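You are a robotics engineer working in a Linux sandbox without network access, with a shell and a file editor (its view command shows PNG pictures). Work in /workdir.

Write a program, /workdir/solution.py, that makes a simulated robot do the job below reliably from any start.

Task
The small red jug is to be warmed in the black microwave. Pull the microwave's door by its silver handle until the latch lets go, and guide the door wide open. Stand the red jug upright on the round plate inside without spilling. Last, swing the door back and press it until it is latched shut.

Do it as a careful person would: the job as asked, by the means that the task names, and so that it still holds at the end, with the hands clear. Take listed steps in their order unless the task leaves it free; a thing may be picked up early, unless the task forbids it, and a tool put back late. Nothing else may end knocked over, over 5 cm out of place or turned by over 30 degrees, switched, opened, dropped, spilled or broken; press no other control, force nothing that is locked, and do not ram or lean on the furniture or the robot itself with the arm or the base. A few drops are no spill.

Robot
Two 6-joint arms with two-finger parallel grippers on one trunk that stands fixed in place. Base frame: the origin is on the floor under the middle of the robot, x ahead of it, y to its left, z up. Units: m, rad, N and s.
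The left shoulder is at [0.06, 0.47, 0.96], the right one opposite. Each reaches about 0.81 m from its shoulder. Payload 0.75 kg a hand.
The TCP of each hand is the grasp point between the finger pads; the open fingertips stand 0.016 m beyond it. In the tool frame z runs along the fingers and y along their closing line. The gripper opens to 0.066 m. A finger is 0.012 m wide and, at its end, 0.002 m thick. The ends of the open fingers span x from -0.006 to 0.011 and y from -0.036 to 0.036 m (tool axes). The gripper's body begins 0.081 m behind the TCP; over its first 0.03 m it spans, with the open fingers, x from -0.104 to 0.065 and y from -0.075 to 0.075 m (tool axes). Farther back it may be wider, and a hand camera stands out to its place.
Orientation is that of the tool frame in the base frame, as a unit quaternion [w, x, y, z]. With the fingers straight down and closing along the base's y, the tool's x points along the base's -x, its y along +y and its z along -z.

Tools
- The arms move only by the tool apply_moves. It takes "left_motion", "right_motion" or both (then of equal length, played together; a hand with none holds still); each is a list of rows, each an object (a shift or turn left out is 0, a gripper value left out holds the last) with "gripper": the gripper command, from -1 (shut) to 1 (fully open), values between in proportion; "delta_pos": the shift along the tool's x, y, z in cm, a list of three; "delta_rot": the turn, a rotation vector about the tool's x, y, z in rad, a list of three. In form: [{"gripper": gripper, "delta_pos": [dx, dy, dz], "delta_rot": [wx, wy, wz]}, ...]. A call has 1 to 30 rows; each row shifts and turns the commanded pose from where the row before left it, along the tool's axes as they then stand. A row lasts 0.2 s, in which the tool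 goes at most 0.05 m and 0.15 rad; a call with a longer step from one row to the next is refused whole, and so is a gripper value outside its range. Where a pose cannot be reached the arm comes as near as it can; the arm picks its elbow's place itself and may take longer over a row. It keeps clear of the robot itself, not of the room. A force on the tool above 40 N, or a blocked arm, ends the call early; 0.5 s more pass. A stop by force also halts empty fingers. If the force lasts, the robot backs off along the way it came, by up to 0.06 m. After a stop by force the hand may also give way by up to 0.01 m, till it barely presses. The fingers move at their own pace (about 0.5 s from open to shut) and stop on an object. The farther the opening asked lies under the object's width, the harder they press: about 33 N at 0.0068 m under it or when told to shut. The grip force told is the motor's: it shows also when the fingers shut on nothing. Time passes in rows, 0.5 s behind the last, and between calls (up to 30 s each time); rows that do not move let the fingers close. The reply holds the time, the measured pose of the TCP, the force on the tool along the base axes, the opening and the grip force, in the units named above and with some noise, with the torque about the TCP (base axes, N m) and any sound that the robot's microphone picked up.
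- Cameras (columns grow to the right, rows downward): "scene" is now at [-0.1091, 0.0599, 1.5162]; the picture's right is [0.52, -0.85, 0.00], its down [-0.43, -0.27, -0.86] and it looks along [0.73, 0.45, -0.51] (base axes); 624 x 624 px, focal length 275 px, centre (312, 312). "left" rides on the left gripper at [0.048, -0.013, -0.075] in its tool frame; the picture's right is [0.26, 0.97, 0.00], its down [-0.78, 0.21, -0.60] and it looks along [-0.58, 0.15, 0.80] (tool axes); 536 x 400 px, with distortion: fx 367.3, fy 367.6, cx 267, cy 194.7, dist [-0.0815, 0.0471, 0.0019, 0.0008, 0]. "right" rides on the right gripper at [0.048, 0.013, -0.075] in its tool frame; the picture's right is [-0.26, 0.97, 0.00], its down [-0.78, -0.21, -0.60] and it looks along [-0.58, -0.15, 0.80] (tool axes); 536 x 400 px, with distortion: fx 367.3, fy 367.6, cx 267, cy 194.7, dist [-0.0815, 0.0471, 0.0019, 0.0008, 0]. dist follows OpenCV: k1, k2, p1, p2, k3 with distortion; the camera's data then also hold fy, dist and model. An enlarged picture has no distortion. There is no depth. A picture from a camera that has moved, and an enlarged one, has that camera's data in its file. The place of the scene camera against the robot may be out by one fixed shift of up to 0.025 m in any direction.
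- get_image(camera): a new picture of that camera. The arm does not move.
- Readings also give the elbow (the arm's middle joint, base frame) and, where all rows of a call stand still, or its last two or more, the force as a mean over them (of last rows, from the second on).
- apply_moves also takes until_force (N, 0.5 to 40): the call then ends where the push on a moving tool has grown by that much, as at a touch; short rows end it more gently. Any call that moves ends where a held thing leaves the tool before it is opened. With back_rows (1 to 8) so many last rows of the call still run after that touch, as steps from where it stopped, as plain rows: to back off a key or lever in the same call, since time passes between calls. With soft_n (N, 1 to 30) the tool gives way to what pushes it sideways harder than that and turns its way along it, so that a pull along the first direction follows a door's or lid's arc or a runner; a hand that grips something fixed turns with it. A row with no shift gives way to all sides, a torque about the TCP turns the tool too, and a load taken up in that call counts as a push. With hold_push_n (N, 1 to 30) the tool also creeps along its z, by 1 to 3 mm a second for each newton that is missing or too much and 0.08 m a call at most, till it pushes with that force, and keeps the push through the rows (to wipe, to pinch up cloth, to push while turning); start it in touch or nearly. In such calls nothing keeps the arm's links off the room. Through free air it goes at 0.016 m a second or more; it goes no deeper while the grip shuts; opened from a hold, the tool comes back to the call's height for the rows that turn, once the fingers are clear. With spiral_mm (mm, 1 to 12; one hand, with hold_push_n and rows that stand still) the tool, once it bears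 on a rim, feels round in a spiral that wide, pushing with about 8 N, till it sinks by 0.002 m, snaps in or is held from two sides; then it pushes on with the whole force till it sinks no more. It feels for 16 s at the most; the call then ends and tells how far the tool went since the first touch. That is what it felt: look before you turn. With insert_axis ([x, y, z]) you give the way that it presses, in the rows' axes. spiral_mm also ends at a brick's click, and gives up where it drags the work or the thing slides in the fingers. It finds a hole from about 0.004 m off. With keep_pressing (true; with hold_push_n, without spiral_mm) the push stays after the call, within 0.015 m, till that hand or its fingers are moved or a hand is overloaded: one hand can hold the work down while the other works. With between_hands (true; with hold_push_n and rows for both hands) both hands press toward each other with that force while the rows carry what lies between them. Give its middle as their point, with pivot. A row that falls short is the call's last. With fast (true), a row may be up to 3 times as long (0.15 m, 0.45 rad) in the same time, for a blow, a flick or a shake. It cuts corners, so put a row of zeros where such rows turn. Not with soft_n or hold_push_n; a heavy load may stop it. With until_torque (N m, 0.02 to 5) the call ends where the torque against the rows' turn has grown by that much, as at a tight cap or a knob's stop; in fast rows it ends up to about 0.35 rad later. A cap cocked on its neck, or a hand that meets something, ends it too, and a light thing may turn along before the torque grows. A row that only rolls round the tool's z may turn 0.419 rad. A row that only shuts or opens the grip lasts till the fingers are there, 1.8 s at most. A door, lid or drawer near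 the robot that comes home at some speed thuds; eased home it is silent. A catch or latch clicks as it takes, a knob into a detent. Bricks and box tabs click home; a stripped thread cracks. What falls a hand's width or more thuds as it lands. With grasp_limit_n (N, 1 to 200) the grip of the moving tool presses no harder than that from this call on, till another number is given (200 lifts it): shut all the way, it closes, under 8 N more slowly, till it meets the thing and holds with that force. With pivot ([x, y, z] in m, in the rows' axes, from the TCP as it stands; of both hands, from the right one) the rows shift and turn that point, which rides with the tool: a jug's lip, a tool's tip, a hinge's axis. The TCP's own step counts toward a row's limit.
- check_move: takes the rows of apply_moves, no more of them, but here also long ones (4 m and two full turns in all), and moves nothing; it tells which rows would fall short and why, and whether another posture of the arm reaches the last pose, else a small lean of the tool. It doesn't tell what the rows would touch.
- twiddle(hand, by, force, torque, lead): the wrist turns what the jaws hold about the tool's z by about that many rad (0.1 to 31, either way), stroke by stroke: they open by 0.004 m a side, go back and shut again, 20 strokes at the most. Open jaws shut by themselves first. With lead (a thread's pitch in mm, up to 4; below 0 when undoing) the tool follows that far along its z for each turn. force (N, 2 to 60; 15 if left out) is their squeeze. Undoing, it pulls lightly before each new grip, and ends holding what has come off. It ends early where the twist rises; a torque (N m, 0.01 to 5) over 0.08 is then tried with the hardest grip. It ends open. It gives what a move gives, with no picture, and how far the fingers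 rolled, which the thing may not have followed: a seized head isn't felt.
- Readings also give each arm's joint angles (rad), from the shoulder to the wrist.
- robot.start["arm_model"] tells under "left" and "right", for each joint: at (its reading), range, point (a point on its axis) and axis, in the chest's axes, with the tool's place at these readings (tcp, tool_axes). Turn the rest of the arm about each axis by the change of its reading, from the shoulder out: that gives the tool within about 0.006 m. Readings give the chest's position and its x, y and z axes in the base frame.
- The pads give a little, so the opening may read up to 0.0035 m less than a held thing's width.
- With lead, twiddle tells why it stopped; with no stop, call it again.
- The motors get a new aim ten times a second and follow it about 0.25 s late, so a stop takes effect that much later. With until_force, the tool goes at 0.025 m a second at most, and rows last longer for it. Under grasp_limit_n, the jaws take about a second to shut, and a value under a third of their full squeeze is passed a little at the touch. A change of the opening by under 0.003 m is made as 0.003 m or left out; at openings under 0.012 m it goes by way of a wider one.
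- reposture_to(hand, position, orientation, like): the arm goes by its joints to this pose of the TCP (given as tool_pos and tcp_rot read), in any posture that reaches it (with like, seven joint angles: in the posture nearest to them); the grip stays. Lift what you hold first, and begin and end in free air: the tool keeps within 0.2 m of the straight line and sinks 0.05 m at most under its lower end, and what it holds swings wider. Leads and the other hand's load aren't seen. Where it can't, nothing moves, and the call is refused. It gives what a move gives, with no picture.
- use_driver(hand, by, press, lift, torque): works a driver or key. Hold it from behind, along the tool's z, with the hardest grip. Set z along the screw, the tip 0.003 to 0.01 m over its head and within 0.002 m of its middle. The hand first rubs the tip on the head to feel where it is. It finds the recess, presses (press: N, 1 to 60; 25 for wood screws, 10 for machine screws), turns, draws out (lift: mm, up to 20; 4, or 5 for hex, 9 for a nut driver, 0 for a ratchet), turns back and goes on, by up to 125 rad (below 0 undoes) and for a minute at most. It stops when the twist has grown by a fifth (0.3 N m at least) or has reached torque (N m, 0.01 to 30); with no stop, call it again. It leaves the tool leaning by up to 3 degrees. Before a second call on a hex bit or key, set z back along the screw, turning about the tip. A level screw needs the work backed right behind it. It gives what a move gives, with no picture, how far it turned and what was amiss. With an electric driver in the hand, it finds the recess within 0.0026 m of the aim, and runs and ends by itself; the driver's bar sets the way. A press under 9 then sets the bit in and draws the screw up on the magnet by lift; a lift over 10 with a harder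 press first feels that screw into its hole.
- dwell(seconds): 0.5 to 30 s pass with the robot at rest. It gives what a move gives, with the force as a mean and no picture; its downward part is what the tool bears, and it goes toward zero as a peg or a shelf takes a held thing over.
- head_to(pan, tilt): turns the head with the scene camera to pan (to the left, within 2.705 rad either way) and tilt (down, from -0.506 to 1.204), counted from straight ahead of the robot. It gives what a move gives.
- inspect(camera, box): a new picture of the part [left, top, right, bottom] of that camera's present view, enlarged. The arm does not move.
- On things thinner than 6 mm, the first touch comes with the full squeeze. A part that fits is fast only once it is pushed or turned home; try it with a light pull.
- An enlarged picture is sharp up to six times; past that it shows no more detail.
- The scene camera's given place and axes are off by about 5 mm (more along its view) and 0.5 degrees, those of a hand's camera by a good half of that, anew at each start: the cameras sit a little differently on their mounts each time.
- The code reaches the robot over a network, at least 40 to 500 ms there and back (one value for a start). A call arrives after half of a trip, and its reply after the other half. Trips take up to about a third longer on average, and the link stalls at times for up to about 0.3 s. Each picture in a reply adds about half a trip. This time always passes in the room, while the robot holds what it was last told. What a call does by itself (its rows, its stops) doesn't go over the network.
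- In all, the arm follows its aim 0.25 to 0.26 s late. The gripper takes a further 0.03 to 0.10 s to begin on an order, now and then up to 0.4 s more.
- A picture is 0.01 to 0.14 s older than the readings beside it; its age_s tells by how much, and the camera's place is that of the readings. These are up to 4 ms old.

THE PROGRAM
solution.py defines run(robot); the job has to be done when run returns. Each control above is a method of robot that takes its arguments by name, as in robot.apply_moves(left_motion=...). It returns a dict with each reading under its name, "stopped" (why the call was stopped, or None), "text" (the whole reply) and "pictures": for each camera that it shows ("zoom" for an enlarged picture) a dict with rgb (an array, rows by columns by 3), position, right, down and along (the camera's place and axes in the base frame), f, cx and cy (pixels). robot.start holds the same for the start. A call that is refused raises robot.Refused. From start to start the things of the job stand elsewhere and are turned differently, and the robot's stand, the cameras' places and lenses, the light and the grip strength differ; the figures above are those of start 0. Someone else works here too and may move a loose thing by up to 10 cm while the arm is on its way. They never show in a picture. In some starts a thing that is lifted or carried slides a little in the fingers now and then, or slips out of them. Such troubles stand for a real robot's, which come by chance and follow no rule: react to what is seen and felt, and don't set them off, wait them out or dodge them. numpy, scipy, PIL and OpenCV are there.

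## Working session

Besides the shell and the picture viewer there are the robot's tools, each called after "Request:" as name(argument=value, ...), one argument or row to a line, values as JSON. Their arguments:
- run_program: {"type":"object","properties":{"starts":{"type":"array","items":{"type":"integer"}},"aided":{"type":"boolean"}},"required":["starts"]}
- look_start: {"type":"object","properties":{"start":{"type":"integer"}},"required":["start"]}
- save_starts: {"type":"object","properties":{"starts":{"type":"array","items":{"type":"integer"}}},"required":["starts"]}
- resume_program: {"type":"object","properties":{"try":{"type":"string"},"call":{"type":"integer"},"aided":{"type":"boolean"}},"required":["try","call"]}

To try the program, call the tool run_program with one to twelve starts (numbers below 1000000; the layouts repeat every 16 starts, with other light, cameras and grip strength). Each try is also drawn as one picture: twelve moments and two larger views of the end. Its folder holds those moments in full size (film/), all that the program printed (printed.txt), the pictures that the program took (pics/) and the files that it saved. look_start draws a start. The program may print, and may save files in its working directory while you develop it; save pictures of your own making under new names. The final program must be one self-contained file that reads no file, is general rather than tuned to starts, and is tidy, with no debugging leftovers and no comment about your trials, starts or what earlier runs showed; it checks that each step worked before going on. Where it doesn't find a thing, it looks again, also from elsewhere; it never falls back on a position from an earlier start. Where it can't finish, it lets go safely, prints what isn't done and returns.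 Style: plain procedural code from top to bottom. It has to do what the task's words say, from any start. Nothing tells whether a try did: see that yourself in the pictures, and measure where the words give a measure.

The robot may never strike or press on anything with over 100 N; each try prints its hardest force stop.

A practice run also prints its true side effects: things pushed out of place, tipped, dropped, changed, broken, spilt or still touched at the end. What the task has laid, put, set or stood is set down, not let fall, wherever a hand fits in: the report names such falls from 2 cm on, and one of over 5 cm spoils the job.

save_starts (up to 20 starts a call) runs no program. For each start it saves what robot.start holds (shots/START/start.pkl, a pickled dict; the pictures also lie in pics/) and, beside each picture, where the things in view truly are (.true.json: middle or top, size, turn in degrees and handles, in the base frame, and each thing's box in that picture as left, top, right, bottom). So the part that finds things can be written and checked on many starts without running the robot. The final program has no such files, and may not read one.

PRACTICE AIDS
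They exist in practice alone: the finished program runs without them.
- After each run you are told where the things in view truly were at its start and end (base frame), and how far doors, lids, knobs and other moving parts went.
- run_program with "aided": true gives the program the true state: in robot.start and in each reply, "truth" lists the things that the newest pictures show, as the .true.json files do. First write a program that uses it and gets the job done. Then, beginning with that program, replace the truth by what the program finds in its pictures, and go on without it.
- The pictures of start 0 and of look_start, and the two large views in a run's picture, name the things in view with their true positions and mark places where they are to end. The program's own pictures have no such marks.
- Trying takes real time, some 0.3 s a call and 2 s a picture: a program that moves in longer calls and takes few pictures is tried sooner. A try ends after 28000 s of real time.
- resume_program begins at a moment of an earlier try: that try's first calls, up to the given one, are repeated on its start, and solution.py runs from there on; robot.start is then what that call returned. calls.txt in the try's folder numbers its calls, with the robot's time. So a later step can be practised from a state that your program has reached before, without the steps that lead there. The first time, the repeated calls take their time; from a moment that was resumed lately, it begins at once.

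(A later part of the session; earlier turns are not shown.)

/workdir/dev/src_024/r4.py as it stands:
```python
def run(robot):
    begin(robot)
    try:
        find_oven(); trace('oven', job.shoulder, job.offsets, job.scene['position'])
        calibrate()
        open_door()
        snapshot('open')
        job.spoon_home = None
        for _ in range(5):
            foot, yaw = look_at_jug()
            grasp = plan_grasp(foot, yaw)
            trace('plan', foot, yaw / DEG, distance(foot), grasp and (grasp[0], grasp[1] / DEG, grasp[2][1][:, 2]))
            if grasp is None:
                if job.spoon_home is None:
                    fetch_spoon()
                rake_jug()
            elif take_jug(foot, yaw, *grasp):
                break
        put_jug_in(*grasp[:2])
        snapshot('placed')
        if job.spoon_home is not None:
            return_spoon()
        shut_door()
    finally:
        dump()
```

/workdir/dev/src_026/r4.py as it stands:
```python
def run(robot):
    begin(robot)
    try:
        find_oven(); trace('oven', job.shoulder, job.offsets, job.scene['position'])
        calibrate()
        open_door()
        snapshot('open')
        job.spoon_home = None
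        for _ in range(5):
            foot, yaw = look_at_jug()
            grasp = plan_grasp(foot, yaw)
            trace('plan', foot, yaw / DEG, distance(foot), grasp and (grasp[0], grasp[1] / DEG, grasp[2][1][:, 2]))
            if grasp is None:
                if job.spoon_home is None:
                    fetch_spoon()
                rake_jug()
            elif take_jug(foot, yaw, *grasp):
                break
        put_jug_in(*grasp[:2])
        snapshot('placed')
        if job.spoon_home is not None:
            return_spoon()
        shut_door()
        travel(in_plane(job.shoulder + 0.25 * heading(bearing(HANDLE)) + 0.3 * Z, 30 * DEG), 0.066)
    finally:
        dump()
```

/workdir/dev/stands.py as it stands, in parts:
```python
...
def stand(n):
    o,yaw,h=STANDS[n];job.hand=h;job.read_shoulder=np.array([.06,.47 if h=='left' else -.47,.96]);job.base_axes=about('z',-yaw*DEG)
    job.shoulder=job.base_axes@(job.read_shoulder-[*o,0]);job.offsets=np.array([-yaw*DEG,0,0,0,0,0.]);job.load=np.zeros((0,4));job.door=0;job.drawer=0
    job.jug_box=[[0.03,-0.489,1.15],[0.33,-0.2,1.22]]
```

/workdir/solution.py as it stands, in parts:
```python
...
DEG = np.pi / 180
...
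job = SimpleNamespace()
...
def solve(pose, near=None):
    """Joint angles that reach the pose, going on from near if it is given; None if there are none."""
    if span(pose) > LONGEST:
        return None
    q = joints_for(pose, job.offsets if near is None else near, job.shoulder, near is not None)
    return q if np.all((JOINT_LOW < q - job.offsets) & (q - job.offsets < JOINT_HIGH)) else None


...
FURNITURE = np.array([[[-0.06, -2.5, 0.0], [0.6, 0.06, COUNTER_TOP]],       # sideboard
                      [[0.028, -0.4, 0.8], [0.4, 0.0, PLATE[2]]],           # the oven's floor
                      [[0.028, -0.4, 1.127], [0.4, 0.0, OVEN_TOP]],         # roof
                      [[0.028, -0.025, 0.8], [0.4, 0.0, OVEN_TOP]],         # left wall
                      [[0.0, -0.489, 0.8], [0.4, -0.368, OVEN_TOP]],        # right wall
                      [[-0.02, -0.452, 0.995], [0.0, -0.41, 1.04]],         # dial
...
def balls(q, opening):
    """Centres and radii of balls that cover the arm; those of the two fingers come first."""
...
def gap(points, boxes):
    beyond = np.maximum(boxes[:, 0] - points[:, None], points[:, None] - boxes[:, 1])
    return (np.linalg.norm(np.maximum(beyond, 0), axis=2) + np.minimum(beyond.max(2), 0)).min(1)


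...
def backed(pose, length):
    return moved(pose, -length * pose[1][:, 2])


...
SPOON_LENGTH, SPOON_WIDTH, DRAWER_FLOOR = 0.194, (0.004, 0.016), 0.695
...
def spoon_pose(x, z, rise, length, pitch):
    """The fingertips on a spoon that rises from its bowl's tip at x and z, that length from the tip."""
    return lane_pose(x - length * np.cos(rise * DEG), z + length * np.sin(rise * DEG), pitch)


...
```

```bash
cd /workdir/dev/src; cat j_drawer.py k_spoon.py m_run.py x_log.py r4.py e17.py
```

```text
# ---------------------------------------------------------------- the cutlery drawer

SHUT_PULL, DRAWER_FRONT, DRAWER_OUT = np.array([-0.084, -0.233, 0.744]), -0.05, 0.24


def find_pull():
    """The middle of the brass pull of the drawer under the oven."""
    guess = SHUT_PULL - job.drawer * X
    bar = np.pad(np.full((15, 121), 1 / (15 * 121), np.float32), 10)
    for aside in (0.0, -0.8, 0.25):
        if aside:
            travel(in_plane(job.shoulder + 0.35 * heading(bearing(guess) + aside) + 0.35 * Z, 20 * DEG))
        picture, _ = flat_view(oven_zoom(guess, 70), guess, -0.001 * Y, -0.001 * X, (130, 90))
        red, _, blue = cv2.split(picture.astype(np.float32))
        brass = np.clip(4 * (red - blue) / (red + blue + 20), 0, 1)
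        score, at = peak(cv2.matchTemplate(brass, bar, cv2.TM_CCOEFF))
        trace('pull', score, at, picture=picture)
        if score > 0.3:
            return guess - 0.001 * np.array([at[1], at[0], 0])
    require(False, "the drawer's pull wasn't found")


def pull_pose(pull, out):
    """The hand on the pull, one finger behind it; it stands steeper the nearer the drawer comes."""
    place, axes = in_plane(np.r_[SHUT_PULL[0] - out, pull[1:]], (40 + 175 * out) * DEG)
    closing = np.cross(axes[:, 2], Y)
    closing /= -np.sign(closing @ axes[:, 0]) * np.linalg.norm(closing)
    return place, np.c_[np.cross(closing, axes[:, 2]), closing, axes[:, 2]]


def slide_drawer(hand_at, goal):
    """Take the hand along the drawer's run in short legs, yielding up or down; where it sticks, slowly or with a run-up."""
    lead, sink = 0.0, 0.003
    for out in np.linspace(job.drawer, goal, int(abs(goal - job.drawer) / 0.035) + 2)[1:]:
        if not any(glide(moved(hand_at(out), [-lead, 0, -sink]), pace=pace) for pace in (0.01, 0.004, 0.02, 0.02, 0.02)):
            return False
        trace('leg', out, lead, sink, true_pose()[0] - hand_at(out)[0], job.reply[job.hand + '_ft_force'])
        lead = np.clip(lead + true_pose()[0][0] - hand_at(out)[0][0], -0.02, 0.035)
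        sink = np.clip(sink - job.reply[job.hand + '_ft_force'][2] / 10000, -0.002, 0.009)
    return True


def open_drawer():
    """Take the drawer by its pull and ease it out."""
    for attempt in range(5):
        pull = find_pull()
        job.drawer = SHUT_PULL[0] - pull[0]
        if job.drawer > DRAWER_OUT - 0.008:
            return
        require(attempt < 4, "the drawer didn't open")
        pose = pull_pose(pull, job.drawer)
        travel(backed(pose, 0.14), 0.034)
        if reach(backed(pose, 0.03)) and reach(pose, pace=0.008) and shut_on(0.004, 0.016):
            trace('on pull', width(), true_pose()[0] - pose[0])
            slide_drawer(lambda out: pull_pose(pull, out), DRAWER_OUT)
            job.drawer = SHUT_PULL[0] - true_pose()[0][0]
            trace('slid', job.drawer, width(), job.reply[job.hand + '_ft_force'], job.heard)
        glide(backed(let_go(0.03), 0.14), pace=0.015)


def shut_drawer():
    """Push the drawer home with the shut fingers, till its catch clicks."""
    def pushing(out):
        return backed(in_plane(np.array([DRAWER_FRONT - out, SHUT_PULL[1], 0.79]), (35 + 170 * out) * DEG), FINGERTIP)

    for pace in (0.005, 0.012, 0.02):
        job.heard, job.drawer = '', SHUT_PULL[0] - find_pull()[0]
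        if job.drawer < 0.002:
            return
        travel(backed(pushing(job.drawer + 0.025), 0.12), 0.0)
        reach(pushing(job.drawer + 0.025))
        if slide_drawer(pushing, min(job.drawer, 0.01)):
            for out in np.arange(0.0, -0.031, -pace):
                free = glide(pushing(out), pace=pace)
                trace('pushed', out, true_pose()[0] - pushing(0)[0], job.reply[job.hand + '_ft_force'], job.heard)
                if 'click' in job.heard or not free:
                    break
        job.drawer = max(pushing(0)[0][0] - true_pose()[0][0], 0.0)
        glide(pushing(job.drawer + 0.02), backed(pushing(job.drawer + 0.02), 0.12))
        if 'click' in job.heard:
            return
    require(SHUT_PULL[0] - find_pull()[0] < 0.002, "the drawer didn't click shut")


# ---------------------------------------------------------------- a spoon from the drawer

SPOON_LENGTH, SPOON_WIDTH, DRAWER_FLOOR = 0.194, (0.004, 0.016), 0.695
# Its outline from above, in mm from its middle. A lying spoon is given by the place of its handle's end and its yaw.
SPOON = np.array([[-97, 6.5], *[[66 - 31 * np.cos(a), 19.5 * np.sin(a)] for a in np.linspace(0.13, 6.15, 19)],
                  [-97, -6.5], [-97, 6.5]])
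STEM = np.array([[40, 3.3], [-50, 6.5], [-50, -6.5], [40, -3.3]])
SPOON_GRIP = 0.074


def lane_pose(x, z, pitch):
    """The hand in line with the spoon's own place, by its fingertips; x goes along with the drawer."""
    tips = np.array([x - job.drawer, job.spoon_home[0][1], z])
    yaw = bearing(tips) if abs(bearing(tips)) < 5 * DEG else 0.0
    return backed((tips, facing(yaw, pitch * DEG)), FINGERTIP)


def spoon_pose(x, z, rise, length, pitch):
    """The fingertips on a spoon that rises from its bowl's tip at x and z, that length from the tip."""
    return lane_pose(x - length * np.cos(rise * DEG), z + length * np.sin(rise * DEG), pitch)


def find_spoon(guess):
    """Look for a spoon near the guess with the hand's camera, from one place after another; None if there is none."""
    end, yaw = guess
    along, across = heading(yaw), heading(yaw + np.pi / 2)
    for height, aside in ((0.13, 0.0), (0.11, 0.03), (0.11, -0.03)):
        place = end + 0.08 * along + aside * across - height * facing(yaw, 73 * DEG)[:, 2] + 0.03 * Z
        travel((place, facing(yaw, 108 * DEG)), 0.066)
        cam = hand_picture()
        score, middle, turn = find_outline(cam, SPOON, end + SPOON_LENGTH / 2 * along + 0.003 * Z, along, across,
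                                           (25, 30), np.arange(-15, 15.1, 1.5) * DEG)
        found = middle - SPOON_LENGTH / 2 * heading(yaw + turn) - 0.003 * Z, yaw + turn
        trace('spoon', score, found[0], found[1] / DEG, cam=cam)
        if score > 0.32:
            return found
    return None


def lying_pose(spoon, grip_at):
    """The hand on a lying spoon, from above and that far from its end."""
    return backed((spoon[0] + grip_at * heading(spoon[1]), facing(spoon[1], 71 * DEG)), FINGERTIP)


def leaning_way(grip_at):
    """The hand's poses that take the spoon from the drawer's floor to lean on its front."""
    return [spoon_pose(x, z, rise, SPOON_LENGTH - grip_at, 71 + rise) for x, z, rise in
            ((0.179, 0.726, 9), (0.15, 0.732, 29), (0.101, 0.739, 44), (0.053, 0.719, 57), (0.047, 0.69, 59))]


def lay_flat(way, grip_at):
    """Carry the spoon, held from above, along the way to its own place, and let go of it."""
    pose = lying_pose(job.spoon_home, grip_at)
    if carry(way + [moved(pose, 0.008 * Z)], 0.012):
        touch_down(pose, 0.006)
    glide(moved(let_go(0.026), 0.17 * Z))


def lean_spoon(spoon):
    """Lean the lying spoon on the drawer's front. False if it was missed or lost, or had to be laid straight first."""
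    grip_at = np.clip(SPOON_GRIP, *(np.array([0.073, 0.09]) - job.drawer - spoon[0][0]))
    pose = lying_pose(spoon, grip_at)
    travel(moved(pose, 0.17 * Z), 0.026)
    reach(moved(pose, 0.03 * Z), moved(pose, 0.012 * Z))
    touch_down(pose, 0.006)
    if shut_on(*SPOON_WIDTH) and abs(grip_at - SPOON_GRIP) > 0.004:
        lay_flat([moved(pose, 0.008 * Z)], grip_at)
        return False
    if holds(*SPOON_WIDTH) and carry(leaning_way(grip_at), 0.012):
        settle()
    leaning = holds(*SPOON_WIDTH)
    trace('leaning', width(), grip_at, true_pose()[0] - leaning_way(grip_at)[-1][0], cam=hand_picture())
    glide(moved(let_go(0.03), 0.05 * Z), lane_pose(0.0, 0.9, 110))
    return leaning


def take_spoon_end():
    """Take the leaning spoon by the end of its handle, in line with the fingers, and lift it out."""
    glide(lane_pose(-0.006, 0.912, 90), lane_pose(-0.016, 0.867, 53), opening=0.034)
    settle(0.003)
    reach(lane_pose(-0.046, 0.842, 53), pace=0.008)
    trace('at end', true_pose()[0] - lane_pose(-0.046, 0.842, 53)[0], cam=hand_picture())
    if shut_on(*SPOON_WIDTH):
        hold([backed(true_pose(), -far)[0] for far in (0.05, 0.09, 0.13, 0.16)], [0.01, 0.012, 0.02, 0.025])
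    else:
        grip(0.034)
    carry([lane_pose(-0.036, 0.89, 53), lane_pose(0.004, 1.04, 50)], 0.015)
    return holds(*SPOON_WIDTH)


def spoon_in_line():
    """Hold the spoon up before the sideboard and see whether it still sticks out, or hangs."""
    travel(lane_pose(0.004, 1.04, 50))
    cam = {**job.lens, 'rgb': hand_picture()['rgb']}
    score = max(find_outline(cam, STEM, 0.005 * Z + 0.032 * along, along, Y, (12, 6), np.arange(-4, 5) * DEG)[0]
                for along in (about('y', droop * DEG)[:, 2] for droop in range(-4, 21, 4)))
    trace('armed', width(), score, cam=cam)
    return holds(*SPOON_WIDTH) and score > 0.57


def lay_spoon():
    """Stand the held spoon on its bowl in its own place and lower its handle, even if it hangs. False if it was lost."""
    def leaning(rise):
        x = np.interp(rise, [10, 30, 72, 85], [0.2, 0.165, 0.162, 0.145])
        z = DRAWER_FLOOR + np.interp(rise, [45, 65], [0.002, 0.01])
        pitch = np.interp(rise, [0, 10, 20, 56, 85], [100, 99, 90, 54, 83])
        return backed(spoon_pose(x, z, rise, 0.183, pitch), -0.011)

    travel(moved(leaning(85), 0.19 * Z))
    if carry([moved(leaning(85), 0.02 * Z)], 0.015) and carry([leaning(rise) for rise in range(85, 4, -5)], 0.01):
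        touch_down(leaning(2), 0.006)
    laid = holds(*SPOON_WIDTH)
    trace('laid', width(), true_pose()[0] - leaning(2)[0], cam=hand_picture())
    glide(moved(let_go(0.03), 0.03 * Z), lane_pose(0.03, 0.89, 95))
    return laid


def fetch_spoon():
    """Take a spoon from the drawer, so that it sticks out from the fingers."""
    if job.spoon_home is None:
        open_drawer()
        job.spoon_home = spoon = find_spoon((np.array([-job.drawer, -0.27, DRAWER_FLOOR]), 0.0))
        require(spoon, 'no spoon was found')
        snapshot('drawer')
    else:
        spoon = tidy_spoon()
    for _ in range(5):
        if lean_spoon(spoon) and take_spoon_end():
            snapshot('armed')
            return
        spoon = tidy_spoon()
    require(False, "the spoon couldn't be picked up")


def tidy_spoon():
    """How the spoon lies in its own place. If it isn't there, it is felt for on the drawer's front and laid down."""
    hold([], [])
    spoon = find_spoon(job.spoon_home)
    if not spoon:
        snapshot('lost')
        way = leaning_way(SPOON_GRIP)
        glide(lane_pose(0.0, 0.9, 110), moved(way[-1], 0.05 * Z), opening=0.04)
        if reach(way[-1], pace=0.008) and shut_on(*SPOON_WIDTH):
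            lay_flat(way[::-1], SPOON_GRIP)
        else:
            glide(moved(let_go(0.04), 0.05 * Z), lane_pose(0.0, 0.9, 110))
        spoon = find_spoon(job.spoon_home)
    if not spoon:
        withdraw()
        trace('lost', cam=oven_zoom(np.array([-0.15, -0.25, DRAWER_FLOOR]), 90))
        trace('lost', cam=oven_zoom(np.array([0.1, -0.25, OVEN_TOP]), 110))
    require(spoon, "the spoon wasn't found again")
    return spoon


# ---------------------------------------------------------------- drawing the jug within reach

# The spoon slants down from the fingers. The crook between its stem and its bowl lies CROOK beyond the TCP.
CROOK, WITHIN_REACH = 0.107, 0.69
SAFE_TOP = np.array([0.075, -0.46]), np.array([0.33, -0.06])


def plan_stroke(foot, yaws):
    """Poses that slide the spoon in beside the jug, sweep it inward with the jug in its crook and draw it out.

    The sweep goes only sideways till a far jug has slid into the crook. A flatter hand reaches farther.
    """
    far, angle, strokes = distance(foot), bearing(foot), []
    pitch, height = (np.interp(far, [0.82, 0.85], ends) for ends in (np.radians([13, 9]), [0.053, 0.057]))
    wrist_height = OVEN_TOP + height + 0.002 + HAND * np.sin(pitch) - job.shoulder[2]
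    longest = np.sqrt((LONGEST - 0.002) ** 2 - wrist_height ** 2) + HAND * np.cos(pitch) + CROOK
    first = min(far + 0.006, longest)

    def rake(towards, out, lift):
        return in_plane(job.shoulder * [1, 1, 0] + (out - CROOK) * heading(towards) + (OVEN_TOP + height + lift) * Z, pitch)

    for side in (1, -1):
        handle = max(-side * 0.066 * np.sin(yaws - angle))
        # A handle that points to the robot on the spoon's side rolls the jug outward.
        rolled = max(-side * 0.022 * np.sin(yaws - angle) * (np.cos(yaws - angle) < 0.1))
        short = max(far + max(rolled, 0.0) + 0.006 - longest, 0.0)
        arcs = np.arange(0.0, 0.4, 0.005)
        gains = np.maximum(arcs - 2.5 * short, 0.0) / 1.75
        angles = angle + side * arcs / (far - gains / 2)
        spots = job.shoulder[:2] + (far - gains)[:, None] * np.c_[np.cos(angles), np.sin(angles)]
        safe = np.all((spots > np.minimum(SAFE_TOP[0], spots[0] - 0.001)) & (spots < np.maximum(SAFE_TOP[1], spots[0] + 0.001)), axis=1)
        count = np.argmin(np.r_[safe & (first - gains > 0.657), False])
        if count > 5 and short < 0.05:
            strokes.append((short > 0.028, round(-gains[count - 1], 2), handle, side, short, angles[:count], first - gains[:count]))
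    require(strokes, 'the spoon has no room or reach to draw the jug nearer')
    *_, handle, side, short, angles, outs = min(strokes)
    lane = angle - side * (max(handle, JUG_RADIUS) + 0.042) / far
    angles = angles - side * (0.03 + min(short, 0.015)) / far
    clear, last = angles[-1] - side * 0.06 / outs[-1], outs[-1]
    trace('stroke', far, first, last, side, (angles[-1] - angles[0]) / DEG, handle, short)
    return ([rake(lane, first - 0.17, 0.07), rake(lane, first - 0.17, 0.015), rake(lane, first - 0.05, 0.01), rake(lane, first, 0.002)],
            [rake(towards, out, 0.0) for towards, out in zip(angles, outs)],
            [rake(clear, min(last + 0.015, first), 0.004), rake(clear, min(last - 0.01, 0.74), 0.11), rake(clear, 0.56, 0.11)])


def rake_jug():
    """Draw the jug nearer, stroke by stroke, for as long as the spoon sits well in the hand."""
    for _ in range(5):
        if not spoon_in_line():
            return
        cam, foot = find_jug()
        if distance(foot) < WITHIN_REACH:
            return
        yaws = np.arange(0, 360, 6) * DEG
        scores = handle_scores(cam, foot, yaws)
        way_in, sweep, way_back = plan_stroke(foot, yaws[scores > scores.max() - 0.15])
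        travel(way_in[0])
        glide(way_in[1], pace=0.015)
        settle(0.003)
        if holds(*SPOON_WIDTH) and jug_ahead(foot, 0.012)[1] is not None and glide(*way_in[2:], pace=0.015):
            settle(0.002)
            trace('lane', width(), true_pose()[0] - way_in[-1][0], cam=oven_zoom(foot, 60))
            swept = carry(sweep, 0.008)
            trace('swept', width(), true_pose()[0] - sweep[-1][0], cam=oven_zoom(foot, 100))
            carry(way_back if swept else [moved(backed(pose_of(job.q), 0.05), 0.02 * Z), way_back[-1]], 0.015)
        else:
            carry(way_in[::-1], 0.015)


def bring_jug_nearer():
    fetch_spoon()
    try:
        rake_jug()
    finally:
        snapshot('raked')
        if holds(*SPOON_WIDTH):
            lay_spoon()
        snapshot('laid')


# ---------------------------------------------------------------- the job

def load_jug():
    for attempt in range(8):
        foot, yaw = look_at_jug()
        hook, likeness = plan_hook(foot, yaw), 0.65 - 0.02 * attempt
        turn = None if hook else plan_turn(foot, yaw)
        trace('plan', foot, yaw / DEG, distance(foot), hook and hook[1][:, 2], turn and (turn[0][1][:, 2], turn[1][0], turn[1][1][:, 2]))
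        if hook:
            if grip_jug(foot, yaw, hook, likeness) and put_jug_in(hook):
                snapshot('placed')
                return
        elif turn:
            if grip_jug(foot, yaw, turn[0], likeness):
                turn_jug(*turn)
                snapshot('turned')
        else:
            bring_jug_nearer()
    require(False, "the jug couldn't be picked up")


def withdraw():
    travel(in_plane(job.shoulder + 0.25 * heading(bearing(HANDLE)) + 0.3 * Z, 30 * DEG))


def done(what, step, *values):
    """Do a step of the job, or tell why it isn't done."""
    try:
        step(*values)
    except (RuntimeError, job.robot.Refused) as trouble:
        print(f'Not done: {what} ({trouble}).')
        trace('FAILED', what, trouble)
        return False
    return True


def do_job(robot):
    job.robot, job.reply, job.heard = robot, robot.start, ''
    job.door, job.drawer, job.spoon_home, job.load = 0.0, 0.0, None, np.zeros((0, 4))
    job.jug_box = [[0.0, -0.489, OVEN_TOP], [0.36, 0.0, OVEN_TOP + JUG_HEIGHT]]
    if not done('the whole job', find_oven):
        return
    trace('oven', job.shoulder, job.offsets, job.scene['position'])
    if done('the whole job', calibrate) and done('the whole job', open_door):
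        snapshot('open')
        finish()
    done('drawing the hand back', withdraw)


def finish():
    loaded = done('standing the jug on the plate and latching the door', load_jug)
    if job.spoon_home:
        done('putting the spoon back', tidy_spoon)
    if job.drawer > 0.003:
        done('shutting the drawer', shut_drawer)
    if loaded:
        done('latching the door', shut_door)


import pickle, base64, zlib
np.set_printoptions(precision=4, suppress=True, linewidth=250)
LOG = []
def trace(tag, *shown, **more):
    LOG.append(dict(tag=tag, shown=shown, clock=job.reply.get('clock'), truth=job.reply.get('truth'), **more))
    open('trace.txt', 'a').write(' '.join(['%.0f' % job.reply.get('clock', 0), tag] + [('%.4g' % s if isinstance(s, float) else str(s)) for s in shown]) + '\n')
def snapshot(tag):
    state = {k: v for k, v in vars(job).items() if k not in ('robot', 'reply')}
    state['scene'] = {**job.scene, 'rgb': np.zeros((624, 624, 0))}
    pickle.dump(state, open('state_%s.pkl' % tag, 'wb'))
    trace('snapshot ' + tag)
def dump():
    for l in LOG:
        if 'cam' in l: l['cam'] = {**l['cam'], 'rgb': cv2.imencode('.jpg', l['cam']['rgb'], [1, 97])[1]}
    pickle.dump(LOG, open('log.pkl', 'wb'))
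def begin(robot):
    job.robot, job.reply, job.heard = robot, robot.start, ''
    job.door, job.drawer, job.spoon_home, job.load = 0.0, 0.0, None, np.zeros((0, 4))
    job.jug_box = [[0.0, -0.489, OVEN_TOP], [0.36, 0.0, 1.22]]
def record():
    q = read_joints()
    LOG.append(dict(tag='move', clock=job.reply.get('clock'), w=width(), text=job.reply['text'][:300], goal=job.q - job.offsets, qm=q, qc=joints_for(job.aim, q, job.read_shoulder, True), F=job.reply[job.hand + '_ft_force'], M=job.reply.get(job.hand + '_moment'), shoulder=job.read_shoulder))
def width():
    return job.reply[job.hand + '_width'], job.reply[job.hand + '_grip_force']
def run(robot):
    try:
        do_job(robot)
    finally:
        dump()
def run(robot):
    restore(robot)
    try:
        start_afresh()
        spoon = tidy_spoon()
        print('tidied', spoon)
        for k in range(3):
            ok = lean_spoon(spoon)
            print('lean', ok)
            if ok: break
            spoon = tidy_spoon(); print('tidied', spoon)
        print('tidied', tidy_spoon())
    finally:
        dump()
```

```bash
cd /workdir/dev; cat t23.py; cat mock.py; cat stands.py | head -30; cat /workdir/mk.sh
```

```text
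# offline dry run of everything after the door is open; prints clearances along all paths:  t23.py A x y yaw
from stands import *
import solution as S, mock, pickle, time, inspect
np.set_printoptions(precision=3,suppress=True,linewidth=200)
n=sys.argv[1];stand(n);job.trim=np.zeros((2,6));job.spoon_home=None
job.robot=mock.Mock(S);job.heard=''
job.q=solve(in_plane(job.shoulder+.4*heading(bearing(HANDLE)-.1)+.35*Z,30*DEG));job.robot.q[job.hand]=job.q-job.offsets;job.robot.pose[job.hand]=pose_of(job.q-job.offsets,job.read_shoulder);job.reply=job.robot.reply()
S.trace=lambda tag,*a,**k:print('  ',tag,*[x for x in a]) if tag in('stroke','plan','FAILED','no line') else None
S.start_afresh();job.swing=S.plan_swing();job.door=job.swing[0]
S.record=S.snapshot=lambda *a:None
S.friction_lead=lambda q:0
S.hand_picture=lambda:{"rgb":0};job.lens={};S.oven_zoom=lambda *a:None
S.find_pull=lambda:np.array([-0.084-(0 if job.drawer<.01 else job.drawer),-0.233,0.745])
S.find_outline=lambda cam,o,c,*a:(1,c+([0,.02,0] if c[2]<.8 else 0),0)
S.touch_down=lambda pose,a:S.glide(pose)
S.holds=lambda *a:a[0]>0;S.jug_likeness=lambda *a:1;S.jug_ahead=lambda f,l:(None,f)
foot=[np.array([float(sys.argv[2]),float(sys.argv[3]),1.15])];YAW=float(sys.argv[4])*DEG
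def fj():
    job.jug_box=[foot[0]-[.07,.07,0],foot[0]+[.07,.07,.065]];return None,foot[0]
S.find_jug=fj;S.handle_scores=lambda c,f,y:.5*np.cos(y-YAW)
old=S.follow
def follow(path,pace=.03,opening=None,**k):
    st=[f for f in inspect.stack()[1:] if f.function not in('glide','travel','carry','reach','<genexpr>','<lambda>')][0]
    d=job.drawer;job.drawer=-1 if pose_of(path[-1])[0][2]<.84 or pose_of(path[0])[0][2]<.84 else d
    c=[clearance(q,.02) for q in path];job.drawer=d;P=np.array(path)
    if len(path)>2: print('%-12s n=%3d clear %.3f (%.2f) wrist %5.2f..%5.2f roll %.2f span %.3f end'%(st.function,len(path),min(c),np.argmin(c)/len(c),P[:,4].min(),P[:,4].max(),abs(P[:,3]).max(),max(span(pose_of(q)) for q in path)),pose_of(path[-1])[0])
    if st.function=='rake_jug' and 'way_back' in st.code_context[0]: foot[0]=np.array([.09,-.2,1.15])
    if st.function in('shut_door','shut_drawer'): job.heard='click'
    return old(path,pace,opening,**k)
S.follow=follow
S.finish();S.withdraw();print(job.robot.t,job.robot.calls)
import numpy as np,pickle
from scipy.spatial.transform import Rotation
class Mock:
    def __init__(s,sol,start=0,watch=None):
        s.sol=sol;s.start=pickle.load(open(f'/workdir/shots/{start}/start.pkl','rb'));s.start['truth']=[1];s.watch=watch;s.q={};s.pose={};s.w={'left':.066,'right':.066};s.t=0;s.calls=0
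        for h in('left','right'):
            m=-1 if h=='left' else 1
            s.q[h]=np.delete(s.start[h+'_joint angles'],2)*[m,1,1,m,1,m];w,x,y,z=s.start[h+'_tcp_rot']
            s.pose[h]=(np.array(s.start[h+'_tool_pos']),Rotation.from_quat([x,y,z,w]).as_matrix())
    def reply(s):
        r={'stopped':None,'text':'','pictures':{'zoom':None},'clock':s.t}
        for h in s.q:
            m=-1 if h=='left' else 1;x,y,z,w=Rotation.from_matrix(s.pose[h][1]).as_quat()
            r.update({h+'_joint angles':np.insert(s.q[h]*[m,1,1,m,1,m],2,0),h+'_tool_pos':s.pose[h][0],h+'_tcp_rot':[w,x,y,z],h+'_width':s.w[h],h+'_ft_force':[0,0,0],h+'_grip_force':27})
        return r
    def apply_moves(s,**k):
        h='left' if 'left_motion' in k else 'right';rows=k[h+'_motion'];assert 1<=len(rows)<=30;s.calls+=1;s.t+=.8
        for r in rows:
            d=np.array(r.get('delta_pos',[0,0,0]))/100;t=np.array(r.get('delta_rot',[0,0,0]));assert np.linalg.norm(d)<=.05 and np.linalg.norm(t)<=.15,r
            p,M=s.pose[h];s.pose[h]=(p+M@d,M@Rotation.from_rotvec(t).as_matrix());s.t+=.2
            if 'gripper' in r: assert -1<=r['gripper']<=1.0;s.w[h]=(r['gripper']+1)*.033
            s.q[h]=s.sol.joints_for(s.pose[h],s.q[h],np.array([.06,.47 if h=='left' else -.47,.96]),True)
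            if s.watch: s.watch(s,h)
        return s.reply()
    def inspect(s,**k): return s.reply()
    def reposture_to(s,**k): return s.reply()
    class Refused(Exception): pass
import sys,os;sys.path[:0]=['/workdir','/workdir/dev']
from solution import *
STANDS={'A':((.632,.623),0,'left'),'B':((.632,.723),0,'left'),'C':((.431,.675),45,'left'),'D':((.605,-.289),-45,'right')}
LAYOUT='ABABAABBCABBAABD'.replace('ABABAABB','ABABAAAB')
def stand(n):
    o,yaw,h=STANDS[n];job.hand=h;job.read_shoulder=np.array([.06,.47 if h=='left' else -.47,.96]);job.base_axes=about('z',-yaw*DEG)
    job.shoulder=job.base_axes@(job.read_shoulder-[*o,0]);job.offsets=np.array([-yaw*DEG,0,0,0,0,0.]);job.load=np.zeros((0,4));job.door=0;job.drawer=0
    job.jug_box=[[0.03,-0.489,1.15],[0.33,-0.2,1.22]]
#!/bin/bash
cd /workdir/dev/src && cat "$@" > /workdir/solution.py && python3 -m py_compile /workdir/solution.py
```

```bash
cd /workdir; ./b.sh r4.py; cd dev; cat > t42.py <<'E'
from stands import *
import solution as S
np.set_printoptions(precision=3,suppress=True,linewidth=200)
for n in 'AB':
  stand(n);job.door=92*DEG;job.drawer=.238;job.spoon_home=(np.array([-.238,-.25,.695]),0.)
  job.load=np.c_[np.zeros((4,2)),[0.05, 0.09, 0.13, 0.16],[0.01, 0.012, 0.02, 0.025]]
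  def leaning(rise):
        x = np.interp(rise, [10, 30, 72, 85], [0.2, 0.165, 0.162, 0.145])
        z = DRAWER_FLOOR + np.interp(rise, [45, 65], [0.002, 0.01])
        pitch = np.interp(rise, [0, 10, 20, 56, 85], [100, 99, 90, 54, 83])
        return backed(spoon_pose(x, z, rise, 0.183, pitch), -0.011)
  for rise in range(85,4,-5):
    p=leaning(rise);q=solve(p)
    c,r=balls(q,.012)
    g=gap(c,FURNITURE[:1])-r
    print(n,rise,p[0],'min counter gap %.3f'%g.min(),'ball',g.argmin(),len(c))
E
python3 t42.py | head -18
```

```text
A 85 [-0.11  -0.25   0.892] min counter gap 0.005 ball 20 33
A 80 [-0.119 -0.25   0.89 ] min counter gap 0.001 ball 20 33
A 75 [-0.129 -0.25   0.887] min counter gap -0.003 ball 20 33
A 70 [-0.14  -0.25   0.882] min counter gap -0.005 ball 20 33
A 65 [-0.155 -0.25   0.875] min counter gap -0.003 ball 20 33
A 60 [-0.169 -0.25   0.866] min counter gap -0.000 ball 20 33
A 55 [-0.183 -0.25   0.855] min counter gap 0.006 ball 20 33
A 50 [-0.195 -0.25   0.844] min counter gap 0.030 ball 20 33
A 45 [-0.206 -0.25   0.831] min counter gap 0.053 ball 20 33
A 40 [-0.216 -0.25   0.819] min counter gap 0.076 ball 20 33
A 35 [-0.225 -0.25   0.807] min counter gap 0.098 ball 20 33
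A 30 [-0.232 -0.25   0.793] min counter gap 0.099 ball 13 33
A 25 [-0.231 -0.25   0.779] min counter gap 0.080 ball 13 33
A 20 [-0.227 -0.25   0.765] min counter gap 0.062 ball 13 33
A 15 [-0.223 -0.25   0.749] min counter gap 0.048 ball 13 33
A 10 [-0.217 -0.25   0.734] min counter gap 0.034 ball 13 33
A 5 [-0.219 -0.25   0.718] min counter gap 0.035 ball 13 33
B 85 [-0.11  -0.25   0.892] min counter gap 0.005 ball 20 33
```

```bash
cd /workdir; cp -r dev/src dev/src_041; ./b.sh r4.py
```

```text
(no output)
```

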